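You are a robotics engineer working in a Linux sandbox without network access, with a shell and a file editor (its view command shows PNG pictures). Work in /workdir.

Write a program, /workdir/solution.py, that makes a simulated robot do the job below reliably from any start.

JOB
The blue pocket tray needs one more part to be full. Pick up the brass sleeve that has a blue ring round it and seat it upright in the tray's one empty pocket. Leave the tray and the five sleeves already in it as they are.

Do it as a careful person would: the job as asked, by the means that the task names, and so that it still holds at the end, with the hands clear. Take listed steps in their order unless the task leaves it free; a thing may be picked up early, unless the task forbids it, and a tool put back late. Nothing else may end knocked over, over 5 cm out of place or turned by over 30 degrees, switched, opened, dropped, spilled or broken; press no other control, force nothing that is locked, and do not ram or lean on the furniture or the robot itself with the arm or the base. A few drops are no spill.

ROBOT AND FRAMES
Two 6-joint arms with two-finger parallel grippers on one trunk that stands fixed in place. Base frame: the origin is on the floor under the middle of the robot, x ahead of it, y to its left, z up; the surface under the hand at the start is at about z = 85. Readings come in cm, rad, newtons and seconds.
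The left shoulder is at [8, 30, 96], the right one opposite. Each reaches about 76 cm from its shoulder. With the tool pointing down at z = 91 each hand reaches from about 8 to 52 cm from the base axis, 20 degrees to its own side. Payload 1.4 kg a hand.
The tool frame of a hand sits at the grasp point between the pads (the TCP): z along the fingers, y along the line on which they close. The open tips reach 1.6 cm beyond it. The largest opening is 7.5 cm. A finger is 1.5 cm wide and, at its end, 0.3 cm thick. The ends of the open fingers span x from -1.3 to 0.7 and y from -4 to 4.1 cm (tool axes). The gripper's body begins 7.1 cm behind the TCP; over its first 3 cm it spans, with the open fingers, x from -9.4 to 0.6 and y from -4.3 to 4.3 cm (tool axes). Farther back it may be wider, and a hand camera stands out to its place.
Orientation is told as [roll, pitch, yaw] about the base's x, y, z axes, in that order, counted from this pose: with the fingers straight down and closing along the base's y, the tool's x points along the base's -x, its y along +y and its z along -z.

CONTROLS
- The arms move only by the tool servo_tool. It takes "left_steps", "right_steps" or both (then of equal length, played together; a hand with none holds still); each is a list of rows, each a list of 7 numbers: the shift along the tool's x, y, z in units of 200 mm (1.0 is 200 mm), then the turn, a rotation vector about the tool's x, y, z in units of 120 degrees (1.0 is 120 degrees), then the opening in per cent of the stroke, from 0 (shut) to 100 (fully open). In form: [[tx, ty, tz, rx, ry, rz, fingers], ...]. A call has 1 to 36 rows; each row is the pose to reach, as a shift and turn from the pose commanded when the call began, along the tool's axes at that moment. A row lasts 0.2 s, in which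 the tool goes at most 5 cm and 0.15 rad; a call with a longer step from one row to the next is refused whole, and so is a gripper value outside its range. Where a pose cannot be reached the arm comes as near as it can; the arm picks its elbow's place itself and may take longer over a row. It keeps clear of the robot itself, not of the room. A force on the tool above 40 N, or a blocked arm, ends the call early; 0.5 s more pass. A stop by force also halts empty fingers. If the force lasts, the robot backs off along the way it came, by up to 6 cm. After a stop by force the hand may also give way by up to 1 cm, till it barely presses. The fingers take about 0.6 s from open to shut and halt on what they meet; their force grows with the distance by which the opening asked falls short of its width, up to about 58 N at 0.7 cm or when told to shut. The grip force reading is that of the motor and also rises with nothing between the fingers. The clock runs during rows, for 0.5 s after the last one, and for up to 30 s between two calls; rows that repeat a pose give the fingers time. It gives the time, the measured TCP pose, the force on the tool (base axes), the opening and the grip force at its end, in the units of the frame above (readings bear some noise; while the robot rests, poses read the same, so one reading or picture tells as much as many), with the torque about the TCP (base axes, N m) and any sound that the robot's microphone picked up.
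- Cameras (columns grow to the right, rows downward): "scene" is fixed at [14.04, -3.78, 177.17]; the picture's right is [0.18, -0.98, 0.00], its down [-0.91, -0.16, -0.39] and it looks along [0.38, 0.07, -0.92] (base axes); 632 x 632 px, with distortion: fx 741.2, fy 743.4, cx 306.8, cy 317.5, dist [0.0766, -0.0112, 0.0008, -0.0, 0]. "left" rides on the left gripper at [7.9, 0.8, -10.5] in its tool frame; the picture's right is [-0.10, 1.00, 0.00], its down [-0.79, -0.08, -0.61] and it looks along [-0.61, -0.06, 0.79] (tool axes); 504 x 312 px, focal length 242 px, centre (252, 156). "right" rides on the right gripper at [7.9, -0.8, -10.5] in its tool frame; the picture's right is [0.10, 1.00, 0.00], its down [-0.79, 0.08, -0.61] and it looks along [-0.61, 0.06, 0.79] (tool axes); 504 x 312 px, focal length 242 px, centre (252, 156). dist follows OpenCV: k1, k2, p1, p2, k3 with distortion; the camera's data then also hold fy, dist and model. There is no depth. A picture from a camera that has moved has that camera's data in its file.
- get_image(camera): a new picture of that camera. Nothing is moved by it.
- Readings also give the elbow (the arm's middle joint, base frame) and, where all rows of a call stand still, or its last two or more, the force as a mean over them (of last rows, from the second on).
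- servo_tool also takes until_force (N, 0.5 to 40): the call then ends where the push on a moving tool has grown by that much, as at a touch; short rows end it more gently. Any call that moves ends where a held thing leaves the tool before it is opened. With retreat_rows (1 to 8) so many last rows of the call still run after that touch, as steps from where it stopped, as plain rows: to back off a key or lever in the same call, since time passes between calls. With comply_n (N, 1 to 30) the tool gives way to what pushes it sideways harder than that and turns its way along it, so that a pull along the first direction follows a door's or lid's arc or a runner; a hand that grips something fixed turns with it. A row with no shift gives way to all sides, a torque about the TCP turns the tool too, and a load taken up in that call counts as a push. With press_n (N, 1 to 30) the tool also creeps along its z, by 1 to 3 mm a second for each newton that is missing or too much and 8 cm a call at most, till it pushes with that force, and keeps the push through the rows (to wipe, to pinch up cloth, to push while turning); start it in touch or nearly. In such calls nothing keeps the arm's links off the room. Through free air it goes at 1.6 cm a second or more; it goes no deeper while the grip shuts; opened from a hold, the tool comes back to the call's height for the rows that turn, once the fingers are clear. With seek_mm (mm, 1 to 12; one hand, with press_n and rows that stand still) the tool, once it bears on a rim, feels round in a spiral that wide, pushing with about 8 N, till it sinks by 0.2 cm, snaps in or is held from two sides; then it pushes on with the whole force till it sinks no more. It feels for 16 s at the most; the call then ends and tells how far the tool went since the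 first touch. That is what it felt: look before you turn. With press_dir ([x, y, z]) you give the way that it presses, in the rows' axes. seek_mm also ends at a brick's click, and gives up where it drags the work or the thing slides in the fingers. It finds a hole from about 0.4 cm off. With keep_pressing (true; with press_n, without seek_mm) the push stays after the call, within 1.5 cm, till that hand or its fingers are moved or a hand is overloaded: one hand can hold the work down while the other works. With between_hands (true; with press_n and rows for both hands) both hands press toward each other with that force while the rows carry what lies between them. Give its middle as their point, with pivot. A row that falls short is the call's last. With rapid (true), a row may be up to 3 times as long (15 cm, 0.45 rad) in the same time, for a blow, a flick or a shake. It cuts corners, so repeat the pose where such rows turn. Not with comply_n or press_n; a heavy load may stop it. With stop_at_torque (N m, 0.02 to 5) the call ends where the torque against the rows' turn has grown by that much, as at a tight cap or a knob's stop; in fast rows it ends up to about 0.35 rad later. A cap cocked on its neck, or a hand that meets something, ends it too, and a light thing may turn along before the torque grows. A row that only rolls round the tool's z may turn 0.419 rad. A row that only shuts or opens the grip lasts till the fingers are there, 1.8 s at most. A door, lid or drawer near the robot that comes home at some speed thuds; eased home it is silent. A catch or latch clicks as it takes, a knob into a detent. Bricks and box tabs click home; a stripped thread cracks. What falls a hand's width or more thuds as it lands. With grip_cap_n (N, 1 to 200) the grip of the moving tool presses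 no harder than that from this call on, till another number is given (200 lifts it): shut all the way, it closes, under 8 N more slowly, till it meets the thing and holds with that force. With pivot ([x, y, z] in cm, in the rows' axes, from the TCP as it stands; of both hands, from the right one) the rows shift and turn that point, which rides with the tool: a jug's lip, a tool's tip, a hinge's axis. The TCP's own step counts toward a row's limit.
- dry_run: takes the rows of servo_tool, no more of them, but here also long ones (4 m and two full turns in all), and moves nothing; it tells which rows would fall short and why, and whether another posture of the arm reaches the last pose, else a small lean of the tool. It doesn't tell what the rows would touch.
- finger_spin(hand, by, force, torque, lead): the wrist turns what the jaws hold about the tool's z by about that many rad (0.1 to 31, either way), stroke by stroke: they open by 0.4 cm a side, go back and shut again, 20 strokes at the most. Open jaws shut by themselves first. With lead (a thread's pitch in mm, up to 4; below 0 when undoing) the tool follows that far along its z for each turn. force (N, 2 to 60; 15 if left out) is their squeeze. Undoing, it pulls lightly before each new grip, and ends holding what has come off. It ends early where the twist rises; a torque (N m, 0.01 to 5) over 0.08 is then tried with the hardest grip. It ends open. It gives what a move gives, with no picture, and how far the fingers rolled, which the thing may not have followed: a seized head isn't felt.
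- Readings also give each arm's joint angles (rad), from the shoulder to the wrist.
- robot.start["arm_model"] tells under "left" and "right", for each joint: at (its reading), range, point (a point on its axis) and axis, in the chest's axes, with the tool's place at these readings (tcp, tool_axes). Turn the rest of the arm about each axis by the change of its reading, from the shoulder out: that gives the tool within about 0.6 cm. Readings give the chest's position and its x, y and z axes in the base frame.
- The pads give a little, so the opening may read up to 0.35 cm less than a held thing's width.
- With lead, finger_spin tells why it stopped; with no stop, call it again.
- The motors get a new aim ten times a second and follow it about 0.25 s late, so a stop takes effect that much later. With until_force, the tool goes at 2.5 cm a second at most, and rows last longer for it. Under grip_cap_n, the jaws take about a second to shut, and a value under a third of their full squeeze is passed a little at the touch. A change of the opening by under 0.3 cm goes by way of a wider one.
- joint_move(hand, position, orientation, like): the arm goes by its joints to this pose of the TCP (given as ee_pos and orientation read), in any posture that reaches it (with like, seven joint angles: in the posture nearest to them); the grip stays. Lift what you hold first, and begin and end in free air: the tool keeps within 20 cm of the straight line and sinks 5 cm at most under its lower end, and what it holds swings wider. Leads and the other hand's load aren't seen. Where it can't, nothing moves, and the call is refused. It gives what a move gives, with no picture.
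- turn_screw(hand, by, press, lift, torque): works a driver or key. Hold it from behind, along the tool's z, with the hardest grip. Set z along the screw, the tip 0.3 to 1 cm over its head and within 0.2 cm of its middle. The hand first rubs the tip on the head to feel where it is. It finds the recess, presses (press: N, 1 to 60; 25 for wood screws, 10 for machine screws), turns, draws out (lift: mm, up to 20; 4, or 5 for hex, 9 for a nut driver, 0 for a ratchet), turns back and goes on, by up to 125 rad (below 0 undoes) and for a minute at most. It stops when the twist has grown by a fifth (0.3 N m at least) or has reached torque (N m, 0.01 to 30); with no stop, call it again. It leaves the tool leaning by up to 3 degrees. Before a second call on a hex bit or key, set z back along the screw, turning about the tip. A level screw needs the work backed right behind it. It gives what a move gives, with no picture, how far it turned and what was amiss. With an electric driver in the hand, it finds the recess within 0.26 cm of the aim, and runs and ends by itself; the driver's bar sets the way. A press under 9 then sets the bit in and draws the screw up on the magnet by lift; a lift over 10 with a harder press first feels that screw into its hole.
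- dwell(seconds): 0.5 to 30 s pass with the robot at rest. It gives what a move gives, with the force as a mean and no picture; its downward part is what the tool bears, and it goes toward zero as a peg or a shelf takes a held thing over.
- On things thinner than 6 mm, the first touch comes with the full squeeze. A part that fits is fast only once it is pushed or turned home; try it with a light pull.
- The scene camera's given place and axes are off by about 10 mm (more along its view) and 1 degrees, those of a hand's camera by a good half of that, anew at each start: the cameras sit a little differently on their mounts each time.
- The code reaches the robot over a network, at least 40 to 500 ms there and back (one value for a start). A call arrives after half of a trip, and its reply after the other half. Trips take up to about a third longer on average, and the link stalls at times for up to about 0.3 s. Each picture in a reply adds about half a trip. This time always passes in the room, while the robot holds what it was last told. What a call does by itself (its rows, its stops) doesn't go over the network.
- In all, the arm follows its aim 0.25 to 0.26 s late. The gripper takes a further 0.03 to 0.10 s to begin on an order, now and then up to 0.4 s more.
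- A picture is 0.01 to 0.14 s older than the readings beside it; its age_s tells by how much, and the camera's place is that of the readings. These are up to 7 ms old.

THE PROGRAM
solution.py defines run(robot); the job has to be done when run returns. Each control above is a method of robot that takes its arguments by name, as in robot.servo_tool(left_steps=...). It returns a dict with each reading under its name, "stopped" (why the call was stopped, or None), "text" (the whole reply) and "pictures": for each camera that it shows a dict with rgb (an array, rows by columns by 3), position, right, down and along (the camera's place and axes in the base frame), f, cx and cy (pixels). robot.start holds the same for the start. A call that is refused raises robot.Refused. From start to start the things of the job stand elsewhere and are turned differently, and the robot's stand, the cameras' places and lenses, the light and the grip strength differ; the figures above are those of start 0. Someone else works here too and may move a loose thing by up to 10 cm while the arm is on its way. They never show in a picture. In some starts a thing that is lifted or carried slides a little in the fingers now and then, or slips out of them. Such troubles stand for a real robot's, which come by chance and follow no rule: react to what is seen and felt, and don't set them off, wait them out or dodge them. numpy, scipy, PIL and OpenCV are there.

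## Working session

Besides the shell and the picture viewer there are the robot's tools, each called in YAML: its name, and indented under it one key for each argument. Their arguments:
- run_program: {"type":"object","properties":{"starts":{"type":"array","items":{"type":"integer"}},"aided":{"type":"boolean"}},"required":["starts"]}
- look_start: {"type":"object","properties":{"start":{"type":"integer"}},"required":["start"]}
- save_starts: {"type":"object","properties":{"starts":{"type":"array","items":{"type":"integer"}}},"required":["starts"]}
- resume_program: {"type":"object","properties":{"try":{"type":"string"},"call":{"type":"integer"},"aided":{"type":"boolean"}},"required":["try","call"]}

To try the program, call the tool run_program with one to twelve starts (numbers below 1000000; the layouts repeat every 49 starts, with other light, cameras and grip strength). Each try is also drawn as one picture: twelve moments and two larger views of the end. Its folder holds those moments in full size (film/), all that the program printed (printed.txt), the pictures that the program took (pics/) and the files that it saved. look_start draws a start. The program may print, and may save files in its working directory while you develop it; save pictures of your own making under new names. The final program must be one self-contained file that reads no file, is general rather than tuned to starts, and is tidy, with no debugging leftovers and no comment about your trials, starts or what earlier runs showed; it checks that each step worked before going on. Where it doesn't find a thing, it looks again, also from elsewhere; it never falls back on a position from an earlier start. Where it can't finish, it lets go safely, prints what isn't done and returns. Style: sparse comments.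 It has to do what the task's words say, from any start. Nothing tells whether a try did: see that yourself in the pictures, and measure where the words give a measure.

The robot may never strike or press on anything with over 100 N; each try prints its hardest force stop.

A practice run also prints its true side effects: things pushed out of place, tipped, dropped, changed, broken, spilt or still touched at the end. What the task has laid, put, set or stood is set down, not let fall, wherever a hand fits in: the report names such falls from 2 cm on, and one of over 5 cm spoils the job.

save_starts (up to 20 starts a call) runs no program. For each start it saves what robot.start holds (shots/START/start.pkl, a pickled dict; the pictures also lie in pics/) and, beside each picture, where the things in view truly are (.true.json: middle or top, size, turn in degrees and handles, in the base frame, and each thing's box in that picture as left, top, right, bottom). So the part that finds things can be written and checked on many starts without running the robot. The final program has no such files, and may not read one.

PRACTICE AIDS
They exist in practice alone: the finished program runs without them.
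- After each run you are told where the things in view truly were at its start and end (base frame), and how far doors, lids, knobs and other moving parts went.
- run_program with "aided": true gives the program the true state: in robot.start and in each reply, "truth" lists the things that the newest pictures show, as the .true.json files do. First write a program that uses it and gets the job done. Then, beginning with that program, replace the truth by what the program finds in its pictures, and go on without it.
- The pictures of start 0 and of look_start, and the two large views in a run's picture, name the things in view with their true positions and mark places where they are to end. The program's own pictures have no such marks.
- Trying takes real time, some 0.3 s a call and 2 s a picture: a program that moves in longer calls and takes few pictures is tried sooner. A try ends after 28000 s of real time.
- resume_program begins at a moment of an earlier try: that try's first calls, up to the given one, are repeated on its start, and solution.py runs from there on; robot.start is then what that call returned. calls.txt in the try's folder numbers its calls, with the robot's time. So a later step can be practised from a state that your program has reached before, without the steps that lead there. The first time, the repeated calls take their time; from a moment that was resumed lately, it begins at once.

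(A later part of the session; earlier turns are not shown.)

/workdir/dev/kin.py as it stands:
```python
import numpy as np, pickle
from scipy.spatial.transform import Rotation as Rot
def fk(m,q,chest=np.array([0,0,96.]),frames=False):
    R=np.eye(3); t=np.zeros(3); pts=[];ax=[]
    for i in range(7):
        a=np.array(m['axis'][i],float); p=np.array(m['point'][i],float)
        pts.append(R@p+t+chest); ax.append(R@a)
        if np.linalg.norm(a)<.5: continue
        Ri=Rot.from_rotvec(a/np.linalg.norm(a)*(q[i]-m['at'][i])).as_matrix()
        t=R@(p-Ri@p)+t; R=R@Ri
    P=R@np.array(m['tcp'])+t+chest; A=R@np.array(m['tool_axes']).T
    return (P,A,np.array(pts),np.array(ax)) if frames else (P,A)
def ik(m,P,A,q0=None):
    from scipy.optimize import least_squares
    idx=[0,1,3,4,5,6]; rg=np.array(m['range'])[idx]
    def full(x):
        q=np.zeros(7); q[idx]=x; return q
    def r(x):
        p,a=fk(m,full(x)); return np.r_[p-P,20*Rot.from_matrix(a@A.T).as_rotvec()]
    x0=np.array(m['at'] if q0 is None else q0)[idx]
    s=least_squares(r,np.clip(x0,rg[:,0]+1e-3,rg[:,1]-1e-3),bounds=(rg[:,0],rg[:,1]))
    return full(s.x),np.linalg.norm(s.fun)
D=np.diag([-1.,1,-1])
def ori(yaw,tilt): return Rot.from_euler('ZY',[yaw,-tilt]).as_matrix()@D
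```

```bash
cd /workdir; cat > dev/base.py <<'E'
import pickle
import numpy as np
from scipy.spatial.transform import Rotation as Rot
DOWN=np.diag([-1.,1,-1])
def ori(yaw,tilt): return Rot.from_euler('ZY',[yaw,-tilt]).as_matrix()@DOWN
LOG=[]
class Arm:
    def __init__(s,robot,side):
        s.r=robot; s.side=side; s.last=robot.start; s.grip=100
    def pose(s):
        return np.array(s.last[s.side+'_ee_pos']),Rot.from_euler('xyz',s.last[s.side+'_orientation']).as_matrix()@DOWN
    def aim(s,p,tilt):
        y0=30 if s.side=='left' else -30
        return ori(np.arctan2(p[1]-y0,p[0]-6),np.radians(tilt))
    def move(s,p,R=None,grip=None,step=2.5,hold=1,tag='',**kw):
        p0,R0=s.pose()
        if R is None: R=R0
        if grip is not None: s.grip=grip
        d=R0.T@(np.array(p)-p0); w=Rot.from_matrix(R0.T@R).as_rotvec()
        n=int(min(34,max(1,np.ceil(np.linalg.norm(d)/step),np.ceil(np.linalg.norm(w)/.1))))
        rows=[[*(d*k/n/20),*(w*k/n/np.radians(120)),s.grip] for k in range(1,n+1)]
        rows+=[rows[-1]]*hold
        s.last=s.r.servo_tool(**{s.side+'_steps':[[float(x) for x in r] for r in rows]},**kw)
        p1,R1=s.pose()
        print(tag,s.side,'t',s.last['t'],'aim',np.round(p,2),'err',np.round(p1-p,2),np.degrees(Rot.from_matrix(R1@R.T).as_rotvec()).round(1),'F',s.last[s.side+'_contact_force'],'w',s.last[s.side+'_grip_width'],s.last[s.side+'_finger_force'],s.last['stopped'],list(s.last['pictures']))
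        LOG.append((tag,s.last))
        return s.last
    def look(s,cam=None,tag=''):
        r=s.r.get_image(camera=cam or s.side); LOG.append((tag,r)); return r
def thing(rep,name):
    return [x for x in rep['truth'] if x['name'].endswith(name)][0]
def save(): pickle.dump(LOG,open('log.pkl','wb'))
E
cat dev/base.py > solution.py; cat >> solution.py <<'E'
def run(robot):
    try: go(robot)
    finally: save()
def go(robot):
    print(type(robot.start['truth']), str(robot.start['truth'])[:300])
    L=Arm(robot,'left')
    c=np.array(thing(robot.start,'blue-ringed brass sleeve')['centre']); pk=np.array(thing(robot.start,'middle pocket')['top'])
    p,R=L.pose()
    r=L.move(p+[0,0,12],tag='up'); print(r['text']); print(r.keys())
    r=L.look(tag='up'); print(r['text']); print(r.keys())
    g=c+[0,0,1.3]; R=L.aim(g,38); z=R[:,2]; h=np.r_[z[:2],0]/np.linalg.norm(z[:2])
    L.move(g-8*h+[0,0,10],R,tag='hover'); L.look(tag='hover'); L.look('scene',tag='hover')
    L.move(g-8*h+[0,0,3],R,tag='low'); L.look(tag='low')
    L.move(g-5*h+[0,0,1],R,tag='pre');L.move(g-5*h+[0,0,1],R,tag='pre'); L.look(tag='pre'); L.look('scene',tag='pre')
    L.move(g,R,tag='at',step=1); L.move(g,R,tag='at'); L.look(tag='at')
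    L.move(g,R,grip=0,hold=4,tag='shut'); L.look(tag='shut'); L.look('scene',tag='shut')
    L.move(g+[0,0,3],R,tag='lift',step=1); L.look(tag='lift')
    L.move(g+[0,0,10],R,tag='lift2',step=1.5); L.look(tag='lift2')
    t=pk+[0,0,4.5]; R=L.aim(t,38)
    L.move(t+[0,0,9.4],R,tag='over',step=1.5); L.look(tag='over'); L.look('scene',tag='over')
    L.move(t+[0,0,5],R,tag='over2',step=1); L.look(tag='over2')
    L.move(t+[0,0,2],R,tag='over3',step=1); L.move(t+[0,0,2],R,tag='over3',step=1); r=L.look(tag='over3'); L.look('scene',tag='over3')
    print(thing(r,'blue-ringed brass sleeve'))
    for i in range(3):
        c=np.array(thing(r,'blue-ringed brass sleeve')['centre']); p,_=L.pose()
        L.move(p+np.r_[pk[:2]-c[:2],0],R,tag='fix'); r=L.look(tag='fix'); print(thing(r,'blue-ringed brass sleeve'))
    p,_=L.pose()
    L.move(p-[0,0,3],R,tag='down',step=.4,until_force=10);r=L.look(tag='down'); print(thing(r,'blue-ringed brass sleeve'))
    p,_=L.pose()
    L.move(p,R,grip=90,hold=4,tag='open');r=L.look(tag='open'); print(thing(r,'blue-ringed brass sleeve'))
    L.move(p-7*R[:,2],R,tag='back',step=1);r=L.look(tag='back'); print(thing(r,'blue-ringed brass sleeve'))
E
```

```text
(no output)
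```

run_program:
  starts: [1]
  aided: true

```text
start 1: the program ran to its end; ended at 36 s after 42 calls; force stops 0; side effects: none; picture: runs/005_start1/film.png
truly, at the start (base frame, cm): blue-ringed brass sleeve middle [58.0, 3.7, 88.2], turned -5.0 degrees; front middle pocket top [55.1, 22.9, 85.6], turned -90.0 degrees; turned brass sleeve middle [55.1, 30.4, 88.9], turned -90.0 degrees; pocket tray middle [59.0, 22.9, 85.8], turned -90.0 degrees; turned brass sleeve middle [55.1, 15.4, 88.9], turned -90.0 degrees; turned brass sleeve middle [62.9, 30.4, 88.9], turned -74.0 degrees; turned brass sleeve middle [62.9, 22.9, 88.9], turned -90.0 degrees; turned brass sleeve middle [62.9, 15.4, 88.9], turned -27.0 degrees; offcut tin middle [76.0, -48.5, 88.0], turned -90.0 degrees; brass offcut middle [76.0, -48.5, 85.7], turned -90.0 degrees; parts scale tare button middle [72.9, 6.4, 86.9], slid to -0.0 (shut 0.0, open 0.2); brass offcut middle [78.0, -48.9, 85.7], turned -82.0 degrees; cleaning cloth middle [81.0, -17.0, 85.3], its own corners [[74.3, -11.1, 85.1], [74.2, -11.7, 85.3], [74.6, -11.6, 85.4], [74.9, -11.2, 85.6]], 27% lying open; gauge plunger middle [81.0, -36.0, 105.2], slid to -0.0 (shut 0.0, open 5.2)
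truly, at the end (base frame, cm): blue-ringed brass sleeve middle [55.2, 22.9, 88.8], turned 14.0 degrees; front middle pocket top [55.1, 22.9, 85.6], turned -90.0 degrees; turned brass sleeve middle [55.2, 30.6, 88.9], turned -88.0 degrees; turned brass sleeve middle [55.1, 15.4, 88.9], turned -90.0 degrees; pocket tray middle [59.0, 22.9, 85.8], turned -90.0 degrees; turned brass sleeve middle [62.9, 22.9, 88.9], turned -90.0 degrees; turned brass sleeve middle [62.9, 30.4, 88.9], turned -74.0 degrees; turned brass sleeve middle [62.9, 15.4, 88.9], turned -27.0 degrees; parts scale tare button middle [72.9, 6.4, 86.9], slid to -0.0 (shut 0.0, open 0.2); parts scale middle [81.5, 11.9, 85.9], turned -90.0 degrees; offcut tin middle [76.0, -48.5, 88.0], turned -90.0 degrees; brass offcut middle [76.0, -48.5, 85.7], turned -90.0 degrees; brass offcut middle [78.0, -48.9, 85.7], turned -82.0 degrees; cleaning cloth middle [81.0, -17.0, 85.3], its own corners [[74.3, -11.1, 85.1], [74.2, -11.7, 85.3], [74.6, -11.6, 85.4], [74.9, -11.2, 85.6]], 27% lying open; gauge plunger middle [81.0, -36.0, 105.2], slid to -0.0 (shut 0.0, open 5.2)
truly, parts that move: parts scale tare button slides from 0 (shut) to 2 (open) mm: -0 at the start, -0 to -0 on the way, -0 at the end; gauge plunger slides from 0 (shut) to 52 (open) mm: -0 at the start, -0 to -0 on the way, -0 at the end; slide back button slides from 0 (shut) to 4 (open) mm: -0 at the start, -0 to -0 on the way, -0 at the end; ram back button slides from 0 (shut) to 4 (open) mm: -0 at the start, -0 to -0 on the way, -0 at the end; ram out button slides from 0 (shut) to 4 (open) mm: -0 at the start, -0 to -0 on the way, -0 at the end
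0.05] [-0.4  0.6 -0.1] F [-7.7, 2.5, 0.5] w 5.32 54.6 None []
lift left t 15.7 aim [58.   3.7 92.5] err [-1.43  0.59 -2.77] [2.  4.5 0.1] F [-8.4, 4.4, -6.8] w 5.32 55.2 None []
lift2 left t 18.0 aim [58.   3.7 99.5] err [-0.42  0.4  -0.35] [0.9 0.8 0.2] F [-7.9, 3.0, -8.7] w 5.32 55.1 None []
over left t 21.6 aim [55.1 22.9 99.5] err [-0.21 -0.48 -1.97] [-0.7  2.  -0.2] F [3.0, -1.1, -5.5] w 5.32 55.5 None []
over2 left t 23.2 aim [55.1 22.9 95.1] err [ 0.   -0.21 -0.11] [-0.7  0.5 -0. ] F [6.2, -1.3, -4.3] w 5.32 55.5 None []
over3 left t 24.7 aim [55.1 22.9 92.1] err [ 0.2  -0.07  0.98] [-0.5 -1.1  0. ] F [1.9, -1.1, -4.9] w 5.32 55.0 None []
over3 left t 25.9 aim [55.1 22.9 92.1] err [0.2  0.04 0.54] [ 0.1 -0.9  0. ] F [-1.0, 0.4, -4.3] w 5.32 55.4 None []
{'name': 'blue-ringed brass sleeve', 'centre': [55.3, 23.0, 91.5], 'size': [5.3, 5.3, 6.4], 'yaw': 13.0, 'tilt': 1, 'foot_top_z': [88.2, 94.7]}
fix left t 27.2 aim [55.1  22.84 92.64] err [-0.09  0.09 -0.23] [ 0.2 -0.  -0.1] F [-3.0, -0.4, -4.8] w 5.32 54.5 None []
{'name': 'blue-ringed brass sleeve', 'centre': [55.0, 23.0, 91.2], 'size': [5.3, 5.3, 6.4], 'yaw': 13.0, 'tilt': 1, 'foot_top_z': [88.0, 94.4]}
fix left t 28.3 aim [55.11 22.83 92.41] err [-0.1   0.06 -0.07] [ 0.2 -0.  -0.1] F [-3.7, 0.5, -6.4] w 5.32 55.1 None []
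{'name': 'blue-ringed brass sleeve', 'centre': [55.0, 23.0, 91.2], 'size': [5.3, 5.3, 6.4], 'yaw': 13.0, 'tilt': 1, 'foot_top_z': [87.9, 94.4]}
fix left t 29.4 aim [55.11 22.79 92.34] err [-0.13  0.04 -0.16] [0.  0.6 0.2] F [1.4, 0.3, -4.7] w 5.32 54.9 None []
{'name': 'blue-ringed brass sleeve', 'centre': [55.0, 23.0, 91.0], 'size': [5.3, 5.3, 6.4], 'yaw': 14.0, 'tilt': 0, 'foot_top_z': [87.8, 94.2]}
down left t 32.0 aim [54.98 22.83 89.18] err [ 0.83 -0.09  1.69] [-0.2 -1.4  0.1] F [1.2, 0.6, 2.0] w 5.32 55.0 None []
{'name': 'blue-ringed brass sleeve', 'centre': [55.8, 22.9, 89.7], 'size': [5.3, 5.3, 6.4], 'yaw': 14.0, 'tilt': 2, 'foot_top_z': [86.5, 93.0]}
open left t 33.7 aim [55.81 22.74 90.87] err [ 1.2  -0.19  1.19] [-0.7 -4.3 -0. ] F [-4.3, 0.9, -1.0] w 6.72 0.0 None []
{'name': 'blue-ringed brass sleeve', 'centre': [55.2, 22.9, 88.8], 'size': [5.3, 5.3, 6.4], 'yaw': 14.0, 'tilt': 0, 'foot_top_z': [85.6, 91.9]}
back left t 36.2 aim [51.54 23.36 96.39] err [ 0.7  -0.13 -0.41] [-0.1 -0.3 -0. ] F [5.3, -1.3, 0.0] w 6.72 0.1 None []
{'name': 'blue-ringed brass sleeve', 'centre': [55.2, 22.9, 88.8], 'size': [5.3, 5.3, 6.4], 'yaw': 14.0, 'tilt': 0, 'foot_top_z': [85.6, 91.9]}
```

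```bash
cd /workdir; ls runs/005_start1 runs/005_start1/pics | head -70; head -c 5000 runs/005_start1/printed.txt
```

```text
runs/005_start1:
calls.txt
film
film.png
log.pkl
pics
printed.txt
solution.py

runs/005_start1/pics:
000_left.json
000_left.png
000_right.json
000_right.png
000_scene.json
000_scene.png
002_left.json
002_left.png
004_left.json
004_left.png
005_scene.json
005_scene.png
007_left.json
007_left.png
010_left.json
010_left.png
011_scene.json
011_scene.png
014_left.json
014_left.png
016_left.json
016_left.png
017_scene.json
017_scene.png
019_left.json
019_left.png
021_left.json
021_left.png
024_left.json
024_left.png
025_scene.json
025_scene.png
027_left.json
027_left.png
030_left.json
030_left.png
031_scene.json
031_scene.png
033_left.json
033_left.png
035_left.json
035_left.png
037_left.json
037_left.png
040_left.json
040_left.png
042_left.json
042_left.png
044_left.json
044_left.png
<class 'list'> [{'name': 'blue-ringed brass sleeve', 'centre': [58.0, 3.7, 88.2], 'size': [5.3, 5.3, 6.4], 'yaw': -5.0, 'tilt': 0, 'foot_top_z': [85.0, 91.3]}, {'name': 'front middle pocket', 'top': [55.1, 22.9, 85.6], 'size': [5.9, 5.9], 'yaw': -90.0}, {'name': 'turned brass sleeve', 'centre': [55.1, 30.4, 88.9],
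up left t 1.8 aim [ 39.79  30.31 100.6 ] err [-0.05  0.04  0.08] [ 0.1 -0.2  0. ] F [-4.9, -0.4, -1.5] w 7.49 0.0 None []
t: 1.8
left_ee_pos: [39.74, 30.35, 100.68]
left_orientation: [0.007, -0.007, 0.0]
left_contact_force: [-4.9, -0.4, -1.5]
left_ft_torque: [-0.01, 0.0, 0.03]
left_grip_width: 7.49
left_finger_force: 0.0
left_joint angles: [-0.007, 0.438, 0.0, 1.182, 1.515, 1.576, -0.007]
left_elbow: [19.21, 30.11, 119.91]
right_ee_pos: [39.71, -29.94, 88.51]
right_orientation: [-0.005, -0.002, 0.011]
right_contact_force: [-0.5, -0.5, 0.9]
right_ft_torque: [0.02, 0.02, -0.01]
right_grip_width: 7.49
right_finger_force: 0.1
right_joint angles: [0.005, 0.466, 0.0, 1.628, 1.047, 1.576, -0.005]
right_elbow: [19.8, -29.92, 119.6]
left joints allow a turn about the tool's z of: [2.094, -2.094]
chest position: [0.0, -0.01, 96.0]
chest axes: [[1.0, 0.0, 0.0], [0.0, 1.0, 0.0], [0.0, 0.0, 1.0]]
dict_keys(['stopped', 'text', 't', 'left_ee_pos', 'left_orientation', 'left_contact_force', 'left_ft_torque', 'left_grip_width', 'left_finger_force', 'left_joint angles', 'left_elbow', 'right_ee_pos', 'right_orientation', 'right_contact_force', 'right_ft_torque', 'right_grip_width', 'right_finger_force', 'right_joint angles', 'right_elbow', "left joints allow a turn about the tool's z of", 'chest position', 'chest axes', 'truth', 'pictures'])
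taken
dict_keys(['stopped', 'text', 'taken', 'truth', 'pictures'])
hover left t 4.9 aim [50.86  7.31 99.5 ] err [-0.02  0.05  0.55] [-0.7 -0.3  0.4] F [0.5, -0.4, 2.7] w 7.49 0.0 None []
low left t 6.8 aim [50.86  7.31 92.5 ] err [ 0.14 -0.01  0.08] [ 0.2 -0.  -0.3] F [1.7, -1.4, 1.2] w 7.49 0.1 None []
pre left t 8.1 aim [53.54  5.96 90.5 ] err [-0.43  0.27 -0.63] [ 0.6  0.7 -0.2] F [-4.8, 4.1, -0.6] w 7.49 0.1 None []
pre left t 9.1 aim [53.54  5.96 90.5 ] err [ 0.18 -0.12  0.16] [-0.2 -0.3  0. ] F [-4.4, 3.2, -1.4] w 7.49 0.1 None []
at left t 11.2 aim [58.   3.7 89.5] err [ 0.07 -0.02  0.22] [-0.4 -0.7  0. ] F [-6.6, 3.4, -1.4] w 7.49 0.1 None []
at left t 12.1 aim [58.   3.7 89.5] err [ 0.04 -0.03 -0.03] [0.1 0.2 0. ] F [-5.6, 3.4, -1.0] w 7.49 0.1 None []
shut left t 13.8 aim [58.   3.7 89.5] err [-0.06 -0.2  -0.05] [-0.4  0.6 -0.1] F [-7.7, 2.5, 0.5] w 5.32 54.6 None []
lift left t 15.7 aim [58.   3.7 92.5] err [-1.43  0.59 -2.77] [2.  4.5 0.1] F [-8.4, 4.4, -6.8] w 5.32 55.2 None []
lift2 left t 18.0 aim [58.   3.7 99.5] err [-0.42  0.4  -0.35] [0.9 0.8 0.2] F [-7.9, 3.0, -8.7] w 5.32 55.1 None []
over left t 21.6 aim [55.1 22.9 99.5] err [-0.21 -0.48 -1.97] [-0.7  2.  -0.2] F [3.0, -1.1, -5.5] w 5.32 55.5 None []
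over2 left t 23.2 aim [55.1 22.9 95.1] err [ 0.   -0.21 -0.11] [-0.7  0.5 -0. ] F [6.2, -1.3, -4.3] w 5.32 55.5 None []
over3 left t 24.7 aim [55.1 22.9 92.1] err [ 0.2  -0.07  0.98] [-0.5 -1.1  0. ] F [1.9, -1.1, -4.9] w 5.32 55.0 None []
over3 left t 25.9 aim [55.1 22.9 92.1] err [0.2  0.04 0.54] [ 0.1 -0.9  0. ] F [-1.0, 0.4, -4.3] w 5.32 55.4 None []
{'name': 'blue-ringed brass sleeve', 'centre': [55.3, 23.0, 91.5], 'size': [5.3, 5.3, 6.4], 'yaw': 13.0, 'tilt': 1, 'foot_top_z': [88.2, 94.7]}
fix left t 27.2 aim [55.1  22.84 92.64] err [-0.09  0.09 -0.23] [ 0.2 -0.  -0.1] F [-3.0, -0.4, -4.8] w 5.32 54.5 None []
{'name': 'blue-ringed brass sleeve', 'centre': [55.0, 23.0, 91.2], 'size': [5.3, 5.3, 6.4], 'yaw': 13.0, 'tilt': 1, 'foot_top_z': [88.0, 94.4]}
fix left t 28.3 aim [55.11 22.83 92.41] err [-0.1   0.06 -0.07] [ 0.2 -0.  -0.1] F [-3.7, 0.5, -6.4] w 5.32 55.1 None []
{'name': 'blue-ringed brass sleeve', 'centre': [55.0, 23.0, 91.2], 'size': [5.3, 5.3, 6.4], 'yaw': 13.0, 'tilt': 1, 'foot_top_z': [87.9, 94.4]}
fix left t 29.4 aim [55.11 22.79 92.34] err [-0.13  0.04 -0.16] [0.  0.6 0.2] F [1.4, 0.3, -4.7] w 5.32 54.9 None []
{'name': 'blue-ringed brass sleeve', 'centre': [55.0, 23.0, 91.0], 'size': [5.3, 5.3, 6.4], 'yaw': 14.0, 'tilt': 0, 'foot_top_z': [87.8, 94.2]}
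down left t 32.0 aim [54.98 22.83 89.18] err [ 0.83 -0.09  1.69] [-0.2 -1.4  0.1] F [1.2, 0.6, 2.0] w 5.32 55.0 None []
{'name': 'blue-ringed brass sleeve', 'centre': [55.8, 22.9, 89.7], 'size': [5.3, 5.3, 6.4], 'yaw': 14.0, 'tilt': 2, 'foot_top_z': [86.5, 93.0]}
open left t 33.7 aim [55.81 22.74 90.87] err [ 1.2  -0.19  1.19] [-0.7 -4.3 -0. ] F [-4.3, 0.9, -1.0] w 6.72 0.0 None []
{'name': 'blue-ringed brass sleeve', 'centre': [55.2, 22.9, 88.8], 'size': [5.3, 5.3, 6.4], 'yaw': 14.0, 'tilt': 0, 'foot_top_z': [85.6, 91.9]}
back left t 36.2 aim [51.54 23.36 96.39] err [ 0.7  -0.13 -0.41] [-0.1 -0.3 -0. ] F [5.3, -1.3, 0.0] w 6.72 0.1 None []
{'name': 'blue-ringed brass sleeve', 'centre': [55.2, 22.9, 88.8], 'size': [5.3, 5.3, 6.4], 'yaw': 14.0, 'tilt': 0, 'foot_top_z': [85.6, 91.9]}
```

View /workdir/runs/005_start1/film.png

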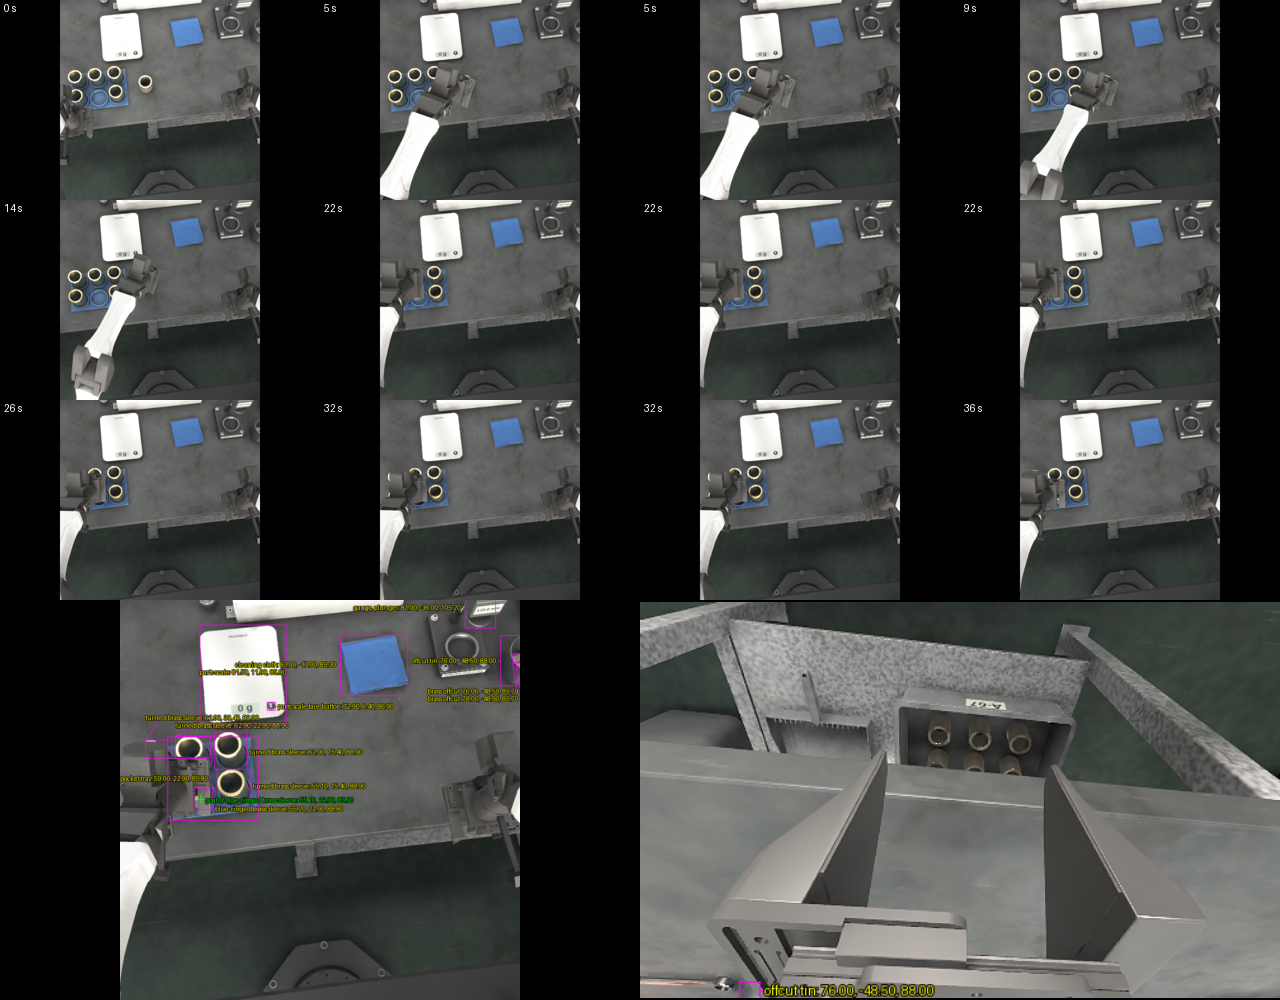

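```bash
cd /workdir; cat > dev/mont.py <<'E'
import sys,glob,numpy as np
from PIL import Image,ImageDraw
def mont(files,out,cols=3,scale=1,flip=True):
    ims=[]
    for f in files:
        i=Image.open(f).convert('RGB')
        if flip and 'scene' not in f: i=i.rotate(180)
        i=i.resize((int(i.width*scale),int(i.height*scale)),Image.LANCZOS)
        ImageDraw.Draw(i).text((3,3),'/'.join(f.split('/')[-3::2]),fill=(255,255,0)); ims.append(i)
    w=max(i.width for i in ims);h=max(i.height for i in ims)
    M=Image.new('RGB',(w*cols,h*((len(ims)+cols-1)//cols)))
    for k,i in enumerate(ims): M.paste(i,(w*(k%cols),h*(k//cols)))
    M.save(out)
if __name__=='__main__': mont(sys.argv[3:],'/workdir/dev/v.png',int(sys.argv[1]),float(sys.argv[2]))
E
python3 dev/mont.py 3 1 $(for n in 004 007 010 014 016 021 024 027 030 037 040 042 044; do echo runs/005_start1/pics/${n}_left.png; done)
```

```text
(no output)
```

View /workdir/dev/v.png

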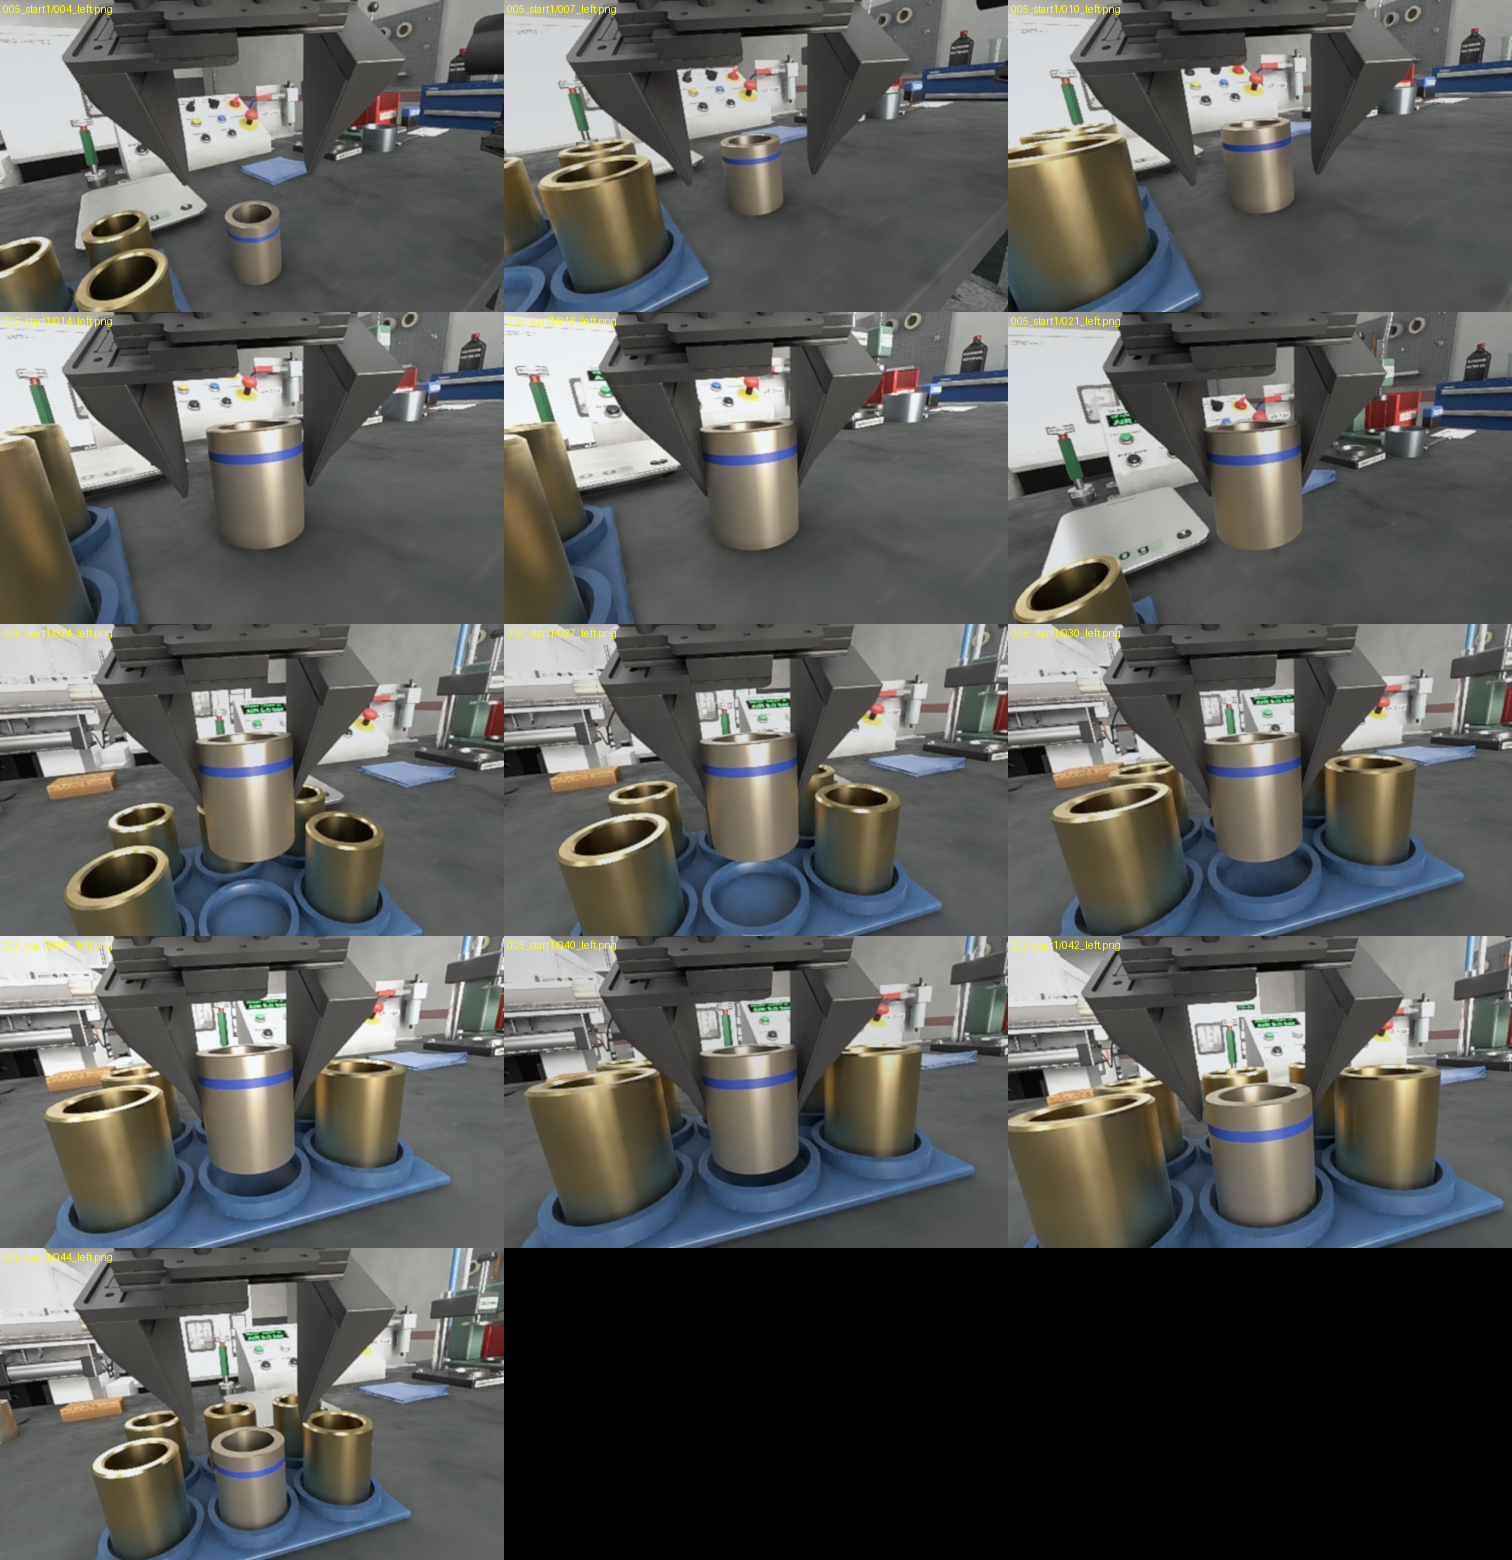

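```bash
cd /workdir; cat dev/kin.py > solution.py; cat >> solution.py <<'E'
LOG=[]
class Arm:
    def __init__(s,robot,side):
        s.r=robot; s.side=side; s.last=robot.start; s.grip=100; s.m=robot.start['arm_model'][side]
        s.cp,s.cR=s.pose(); s.cq=np.array(s.last[side+'_joint angles'])
    def pose(s):
        return np.array(s.last[s.side+'_ee_pos']),Rot.from_euler('xyz',s.last[s.side+'_orientation']).as_matrix()@D
    def aim(s,p,tilt):
        y0=30 if s.side=='left' else -30
        return ori(np.arctan2(p[1]-y0,p[0]-6),np.radians(tilt))
    def cmd(s,p,R=None,grip=None,step=2.5,hold=1,tag='',**kw):
        p0,R0=s.cp,s.cR
        if R is None: R=R0
        if grip is not None: s.grip=grip
        d=R0.T@(np.array(p)-p0); w=Rot.from_matrix(R0.T@R).as_rotvec()
        n=int(min(34,max(1,np.ceil(np.linalg.norm(d)/step),np.ceil(np.linalg.norm(w)/.1))))
        rows=[[*(d*k/n/20),*(w*k/n/np.radians(120)),s.grip] for k in range(1,n+1)]
        rows+=[rows[-1]]*hold
        s.last=s.r.servo_tool(**{s.side+'_steps':[[float(x) for x in r] for r in rows]},**kw)
        s.cp,s.cR=np.array(p,float),R
        s.cq,e=ik(s.m,s.cp,s.cR,s.cq)
        s.rep(tag)
    def rep(s,tag):
        q=np.array(s.last[s.side+'_joint angles']); I=[0,1,3,4,5,6]
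        print(tag,s.last['t'],'cq',(s.cq*1000)[I].round().astype(int),'e',((s.cq-q)*1000)[I].round().astype(int),'dp',(s.pose()[0]-s.cp).round(2),'F',s.last[s.side+'_contact_force'],s.last['stopped'] or '')
        LOG.append((tag,s.side,s.cp,s.cR,s.cq,s.last))
    def cmdq(s,q,**kw): s.cmd(*fk(s.m,q),**kw)
def thing(rep,name):
    return [x for x in rep['truth'] if x['name'].endswith(name)][0]
def run(robot):
    try: go(robot)
    finally: pickle.dump((robot.start['arm_model'],LOG),open('log.pkl','wb'))
def sweep(L,tag):
    q0=L.cq.copy()
    v=np.array([1,1,0,-1,1,1,1.])
    for a in (.02,.03,.035,.04,.045,.05,.045,.04,.035,.03,.02,.01,0,-.01,-.02,-.025,-.03,0):
        L.cmdq(q0+a*v,tag=tag)
    L.last=L.r.dwell(seconds=3); L.rep('dwell')
    rng=np.random.default_rng(0)
    for k in range(10):
        L.cmdq(q0+rng.uniform(-.04,.04,7)*np.abs(v),tag=tag+'r',step=[.3,3][k%2])
    L.cmdq(q0,tag=tag)
def go(robot):
    L=Arm(robot,'left')
    c=np.array(thing(robot.start,'blue-ringed brass sleeve')['centre']); pk=np.array(thing(robot.start,'middle pocket')['top'])
    L.cmd(L.cp,tag='still')
    L.cmd(L.cp+[0,0,10],tag='up')
    g=c+[0,0,1.5]; R=L.aim(g,38); z=R[:,2]; h=np.r_[z[:2],0]/np.linalg.norm(z[:2])
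    L.cmd(g-6*h+[0,0,12],R,tag='hover')
    sweep(L,'free')
    print(robot.dry_run(left_steps=[[0,0,0,0,0,0,100]])['text'])
    print(robot.dry_run(left_steps=[[0,0,3,0,0,0,100]])['text'])
    p=L.cp+[0,0,0]
    L.last=robot.joint_move(hand='left',position=[float(x) for x in p],orientation=[float(x) for x in Rot.from_matrix(R@D).as_euler('xyz')]); L.rep('jm'); print(L.last['text'][:200])
    sweep(L,'free2')
    L.cmd(g-5*h+[0,0,3],R,tag='pre')
    L.cmd(g,R,tag='at'); L.cmd(L.cp+g-L.pose()[0],tag='at')
    L.cmd(L.cp,grip=0,hold=4,tag='shut')
    for k in range(8): L.cmd(L.cp+[0,0,.7],tag='lift')
    L.cmd(L.cp+[0,0,10]-6*h,tag='lift')
    sweep(L,'load')
    L.cmd(g+[0,0,6],tag='dn')
    for k in range(10): L.cmd(L.cp-[0,0,.7],tag='dn')
    L.cmd(L.cp,grip=100,hold=4,tag='open')
    L.cmd(L.cp-8*z,tag='back')
E
```

```text
(no output)
```

run_program:
  starts: [9]
  aided: true

```text
start 9: the program ran to its end; ended at 180 s after 122 calls; force stops 0; side effects: none; picture: runs/006_start9/film.png
truly, at the start (base frame, cm): blue-ringed brass sleeve middle [46.9, 4.8, 88.2], turned -70.0 degrees; front middle pocket top [50.1, 29.9, 85.6], turned -90.0 degrees; turned brass sleeve middle [50.1, 37.4, 88.9], turned -90.0 degrees; turned brass sleeve middle [50.1, 22.4, 88.9], turned -90.0 degrees; pocket tray middle [54.0, 29.9, 85.8], turned -90.0 degrees; turned brass sleeve middle [57.9, 29.9, 88.9], turned -90.0 degrees; turned brass sleeve middle [57.9, 37.4, 88.9], turned -74.0 degrees; turned brass sleeve middle [57.9, 22.4, 88.9], turned -27.0 degrees; parts scale tare button middle [67.9, 13.4, 86.9], slid to -0.0 (shut 0.0, open 0.2); parts scale middle [76.5, 18.9, 85.9], turned -90.0 degrees; cleaning cloth middle [76.0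, -12.0, 85.3], its own corners [[69.3, -6.1, 85.1], [69.2, -6.7, 85.3], [69.6, -6.6, 85.4], [69.9, -6.2, 85.6]], 27% lying open; spanner middle [69.5, -57.0, 85.4], turned -86.0 degrees
truly, at the end (base frame, cm): blue-ringed brass sleeve middle [47.0, 5.5, 88.2], turned -74.0 degrees; front middle pocket top [50.1, 29.9, 85.6], turned -90.0 degrees; turned brass sleeve middle [50.1, 22.4, 88.9], turned -90.0 degrees; turned brass sleeve middle [57.9, 22.4, 88.9], turned -27.0 degrees; pocket tray middle [54.0, 29.9, 85.8], turned -90.0 degrees; parts scale tare button middle [67.9, 13.4, 86.9], slid to -0.0 (shut 0.0, open 0.2); turned brass sleeve middle [57.9, 29.9, 88.9], turned -90.0 degrees; turned brass sleeve middle [50.1, 37.4, 88.9], turned -90.0 degrees; turned brass sleeve middle [57.9, 37.4, 88.9], turned -74.0 degrees; parts scale middle [76.5, 18.9, 85.9], turned -90.0 degrees; cleaning cloth middle [76.0, -12.0, 85.3], its own corners [[69.3, -6.1, 85.1], [69.2, -6.7, 85.3], [69.6, -6.6, 85.4], [69.9, -6.2, 85.6]], 27% lying open; spanner middle [69.5, -57.0, 85.4], turned -86.0 degrees
truly, parts that move: parts scale tare button slides from 0 (shut) to 2 (open) mm: -0 at the start, -0 to -0 on the way, -0 at the end
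] dp [-0.77  0.76 -3.32] F [1.6, 0.0, -7.1] 
loadr 149.0 cq [ 523  178 1460  854 1611   39] e [ -1 -17 -25 -43   4   9] dp [-1.12  0.62 -1.97] F [-4.1, 2.2, -8.3] 
loadr 151.8 cq [ 568  176 1442  834 1589    3] e [  9 -23 -29 -47   1   1] dp [-0.95  1.09 -2.46] F [0.3, 1.0, -5.1] 
loadr 153.0 cq [ 538  163 1486  852 1577  -13] e [ -1 -34 -25 -36  -4  -3] dp [-0.91  0.51 -2.54] F [5.2, -4.5, -2.1] 
loadr 154.8 cq [ 561  151 1482  841 1581  -32] e [  4 -39 -29 -42  -2  -6] dp [-0.9   0.79 -2.99] F [3.1, -1.2, -4.4] 
loadr 156.0 cq [ 580  187 1481  828 1558  -27] e [  1 -19 -25 -41  -9  -1] dp [-1.    0.85 -2.08] F [-1.5, 1.6, -6.8] 
loadr 158.8 cq [ 549  188 1415  855 1547  -32] e [ -4 -23 -30 -42  -8  -2] dp [-1.11  0.61 -2.44] F [-1.8, -0.3, -6.9] 
loadr 160.0 cq [ 560  148 1427  898 1561  -31] e [  0 -39 -25 -31  -1  -3] dp [-0.66  0.4  -2.72] F [4.0, -2.6, -3.1] 
load 161.2 cq [ 553  164 1451  863 1571    1] e [ -6 -23 -29 -36  -2   3] dp [-1.05  0.44 -2.29] F [-0.3, 0.3, -6.6] 
dn 163.2 cq [ 552  376 1563  540 1571    0] e [  2 -15 -22 -46   0   2] dp [-1.31  0.92 -1.91] F [-0.5, 0.3, -2.9] 
dn 164.4 cq [ 552  380 1585  513 1571    0] e [  2 -11 -21 -51   0   2] dp [-1.39  0.97 -1.8 ] F [0.0, -1.7, -3.3] 
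dn 165.7 cq [ 552  385 1607  487 1571    0] e [  0 -11 -25 -47  -2   2] dp [-1.45  0.98 -1.9 ] F [-0.7, -0.4, -1.4] 
dn 166.8 cq [ 552  390 1628  461 1571    0] e [  0 -13 -21 -49  -2   2] dp [-1.45  0.93 -1.86] F [0.1, 0.1, -3.4] 
dn 168.0 cq [ 552  396 1648  435 1571    0] e [ -3 -12 -22 -48  -2   0] dp [-1.52  0.85 -1.82] F [4.7, -2.3, -2.4] 
dn 169.3 cq [ 552  402 1668  409 1571    0] e [ -1 -15 -20 -47  -2   0] dp [-1.49  0.88 -1.92] F [0.2, 0.5, -3.5] 
dn 170.5 cq [ 552  409 1686  383 1571    0] e [ -1 -12 -14 -41  -2   0] dp [-1.2   0.72 -1.46] F [0.7, -0.3, -1.0] 
dn 171.7 cq [ 552  417 1704  358 1571    0] e [  0  -5  -6 -33  -2   0] dp [-0.79  0.54 -0.82] F [2.7, -0.8, 1.1] 
dn 172.9 cq [ 552  426 1721  332 1571    0] e [  0   4   4 -36  -2   0] dp [-0.58  0.38 -0.17] F [0.2, -0.9, 2.5] 
dn 174.1 cq [ 552  435 1737  307 1571    0] e [ -1  13  11 -35  -5   0] dp [-0.3   0.24  0.53] F [1.9, -1.0, 4.3] 
dn 175.4 cq [ 552  444 1753  282 1571    0] e [  0  22  15 -29  -5   2] dp [-0.02  0.11  1.18] F [0.1, -0.5, 7.0] 
open 177.8 cq [ 552  444 1753  282 1571    0] e [  0  20  15 -18  -5   2] dp [0.17 0.03 1.18] F [-0.6, -0.1, 3.7] 
back 179.5 cq [ 552  195 1826  458 1571    0] e [  0 -20  20  -3  -3   2] dp [ 0.38 -0.11 -0.17] F [3.1, -1.5, -0.4]
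```

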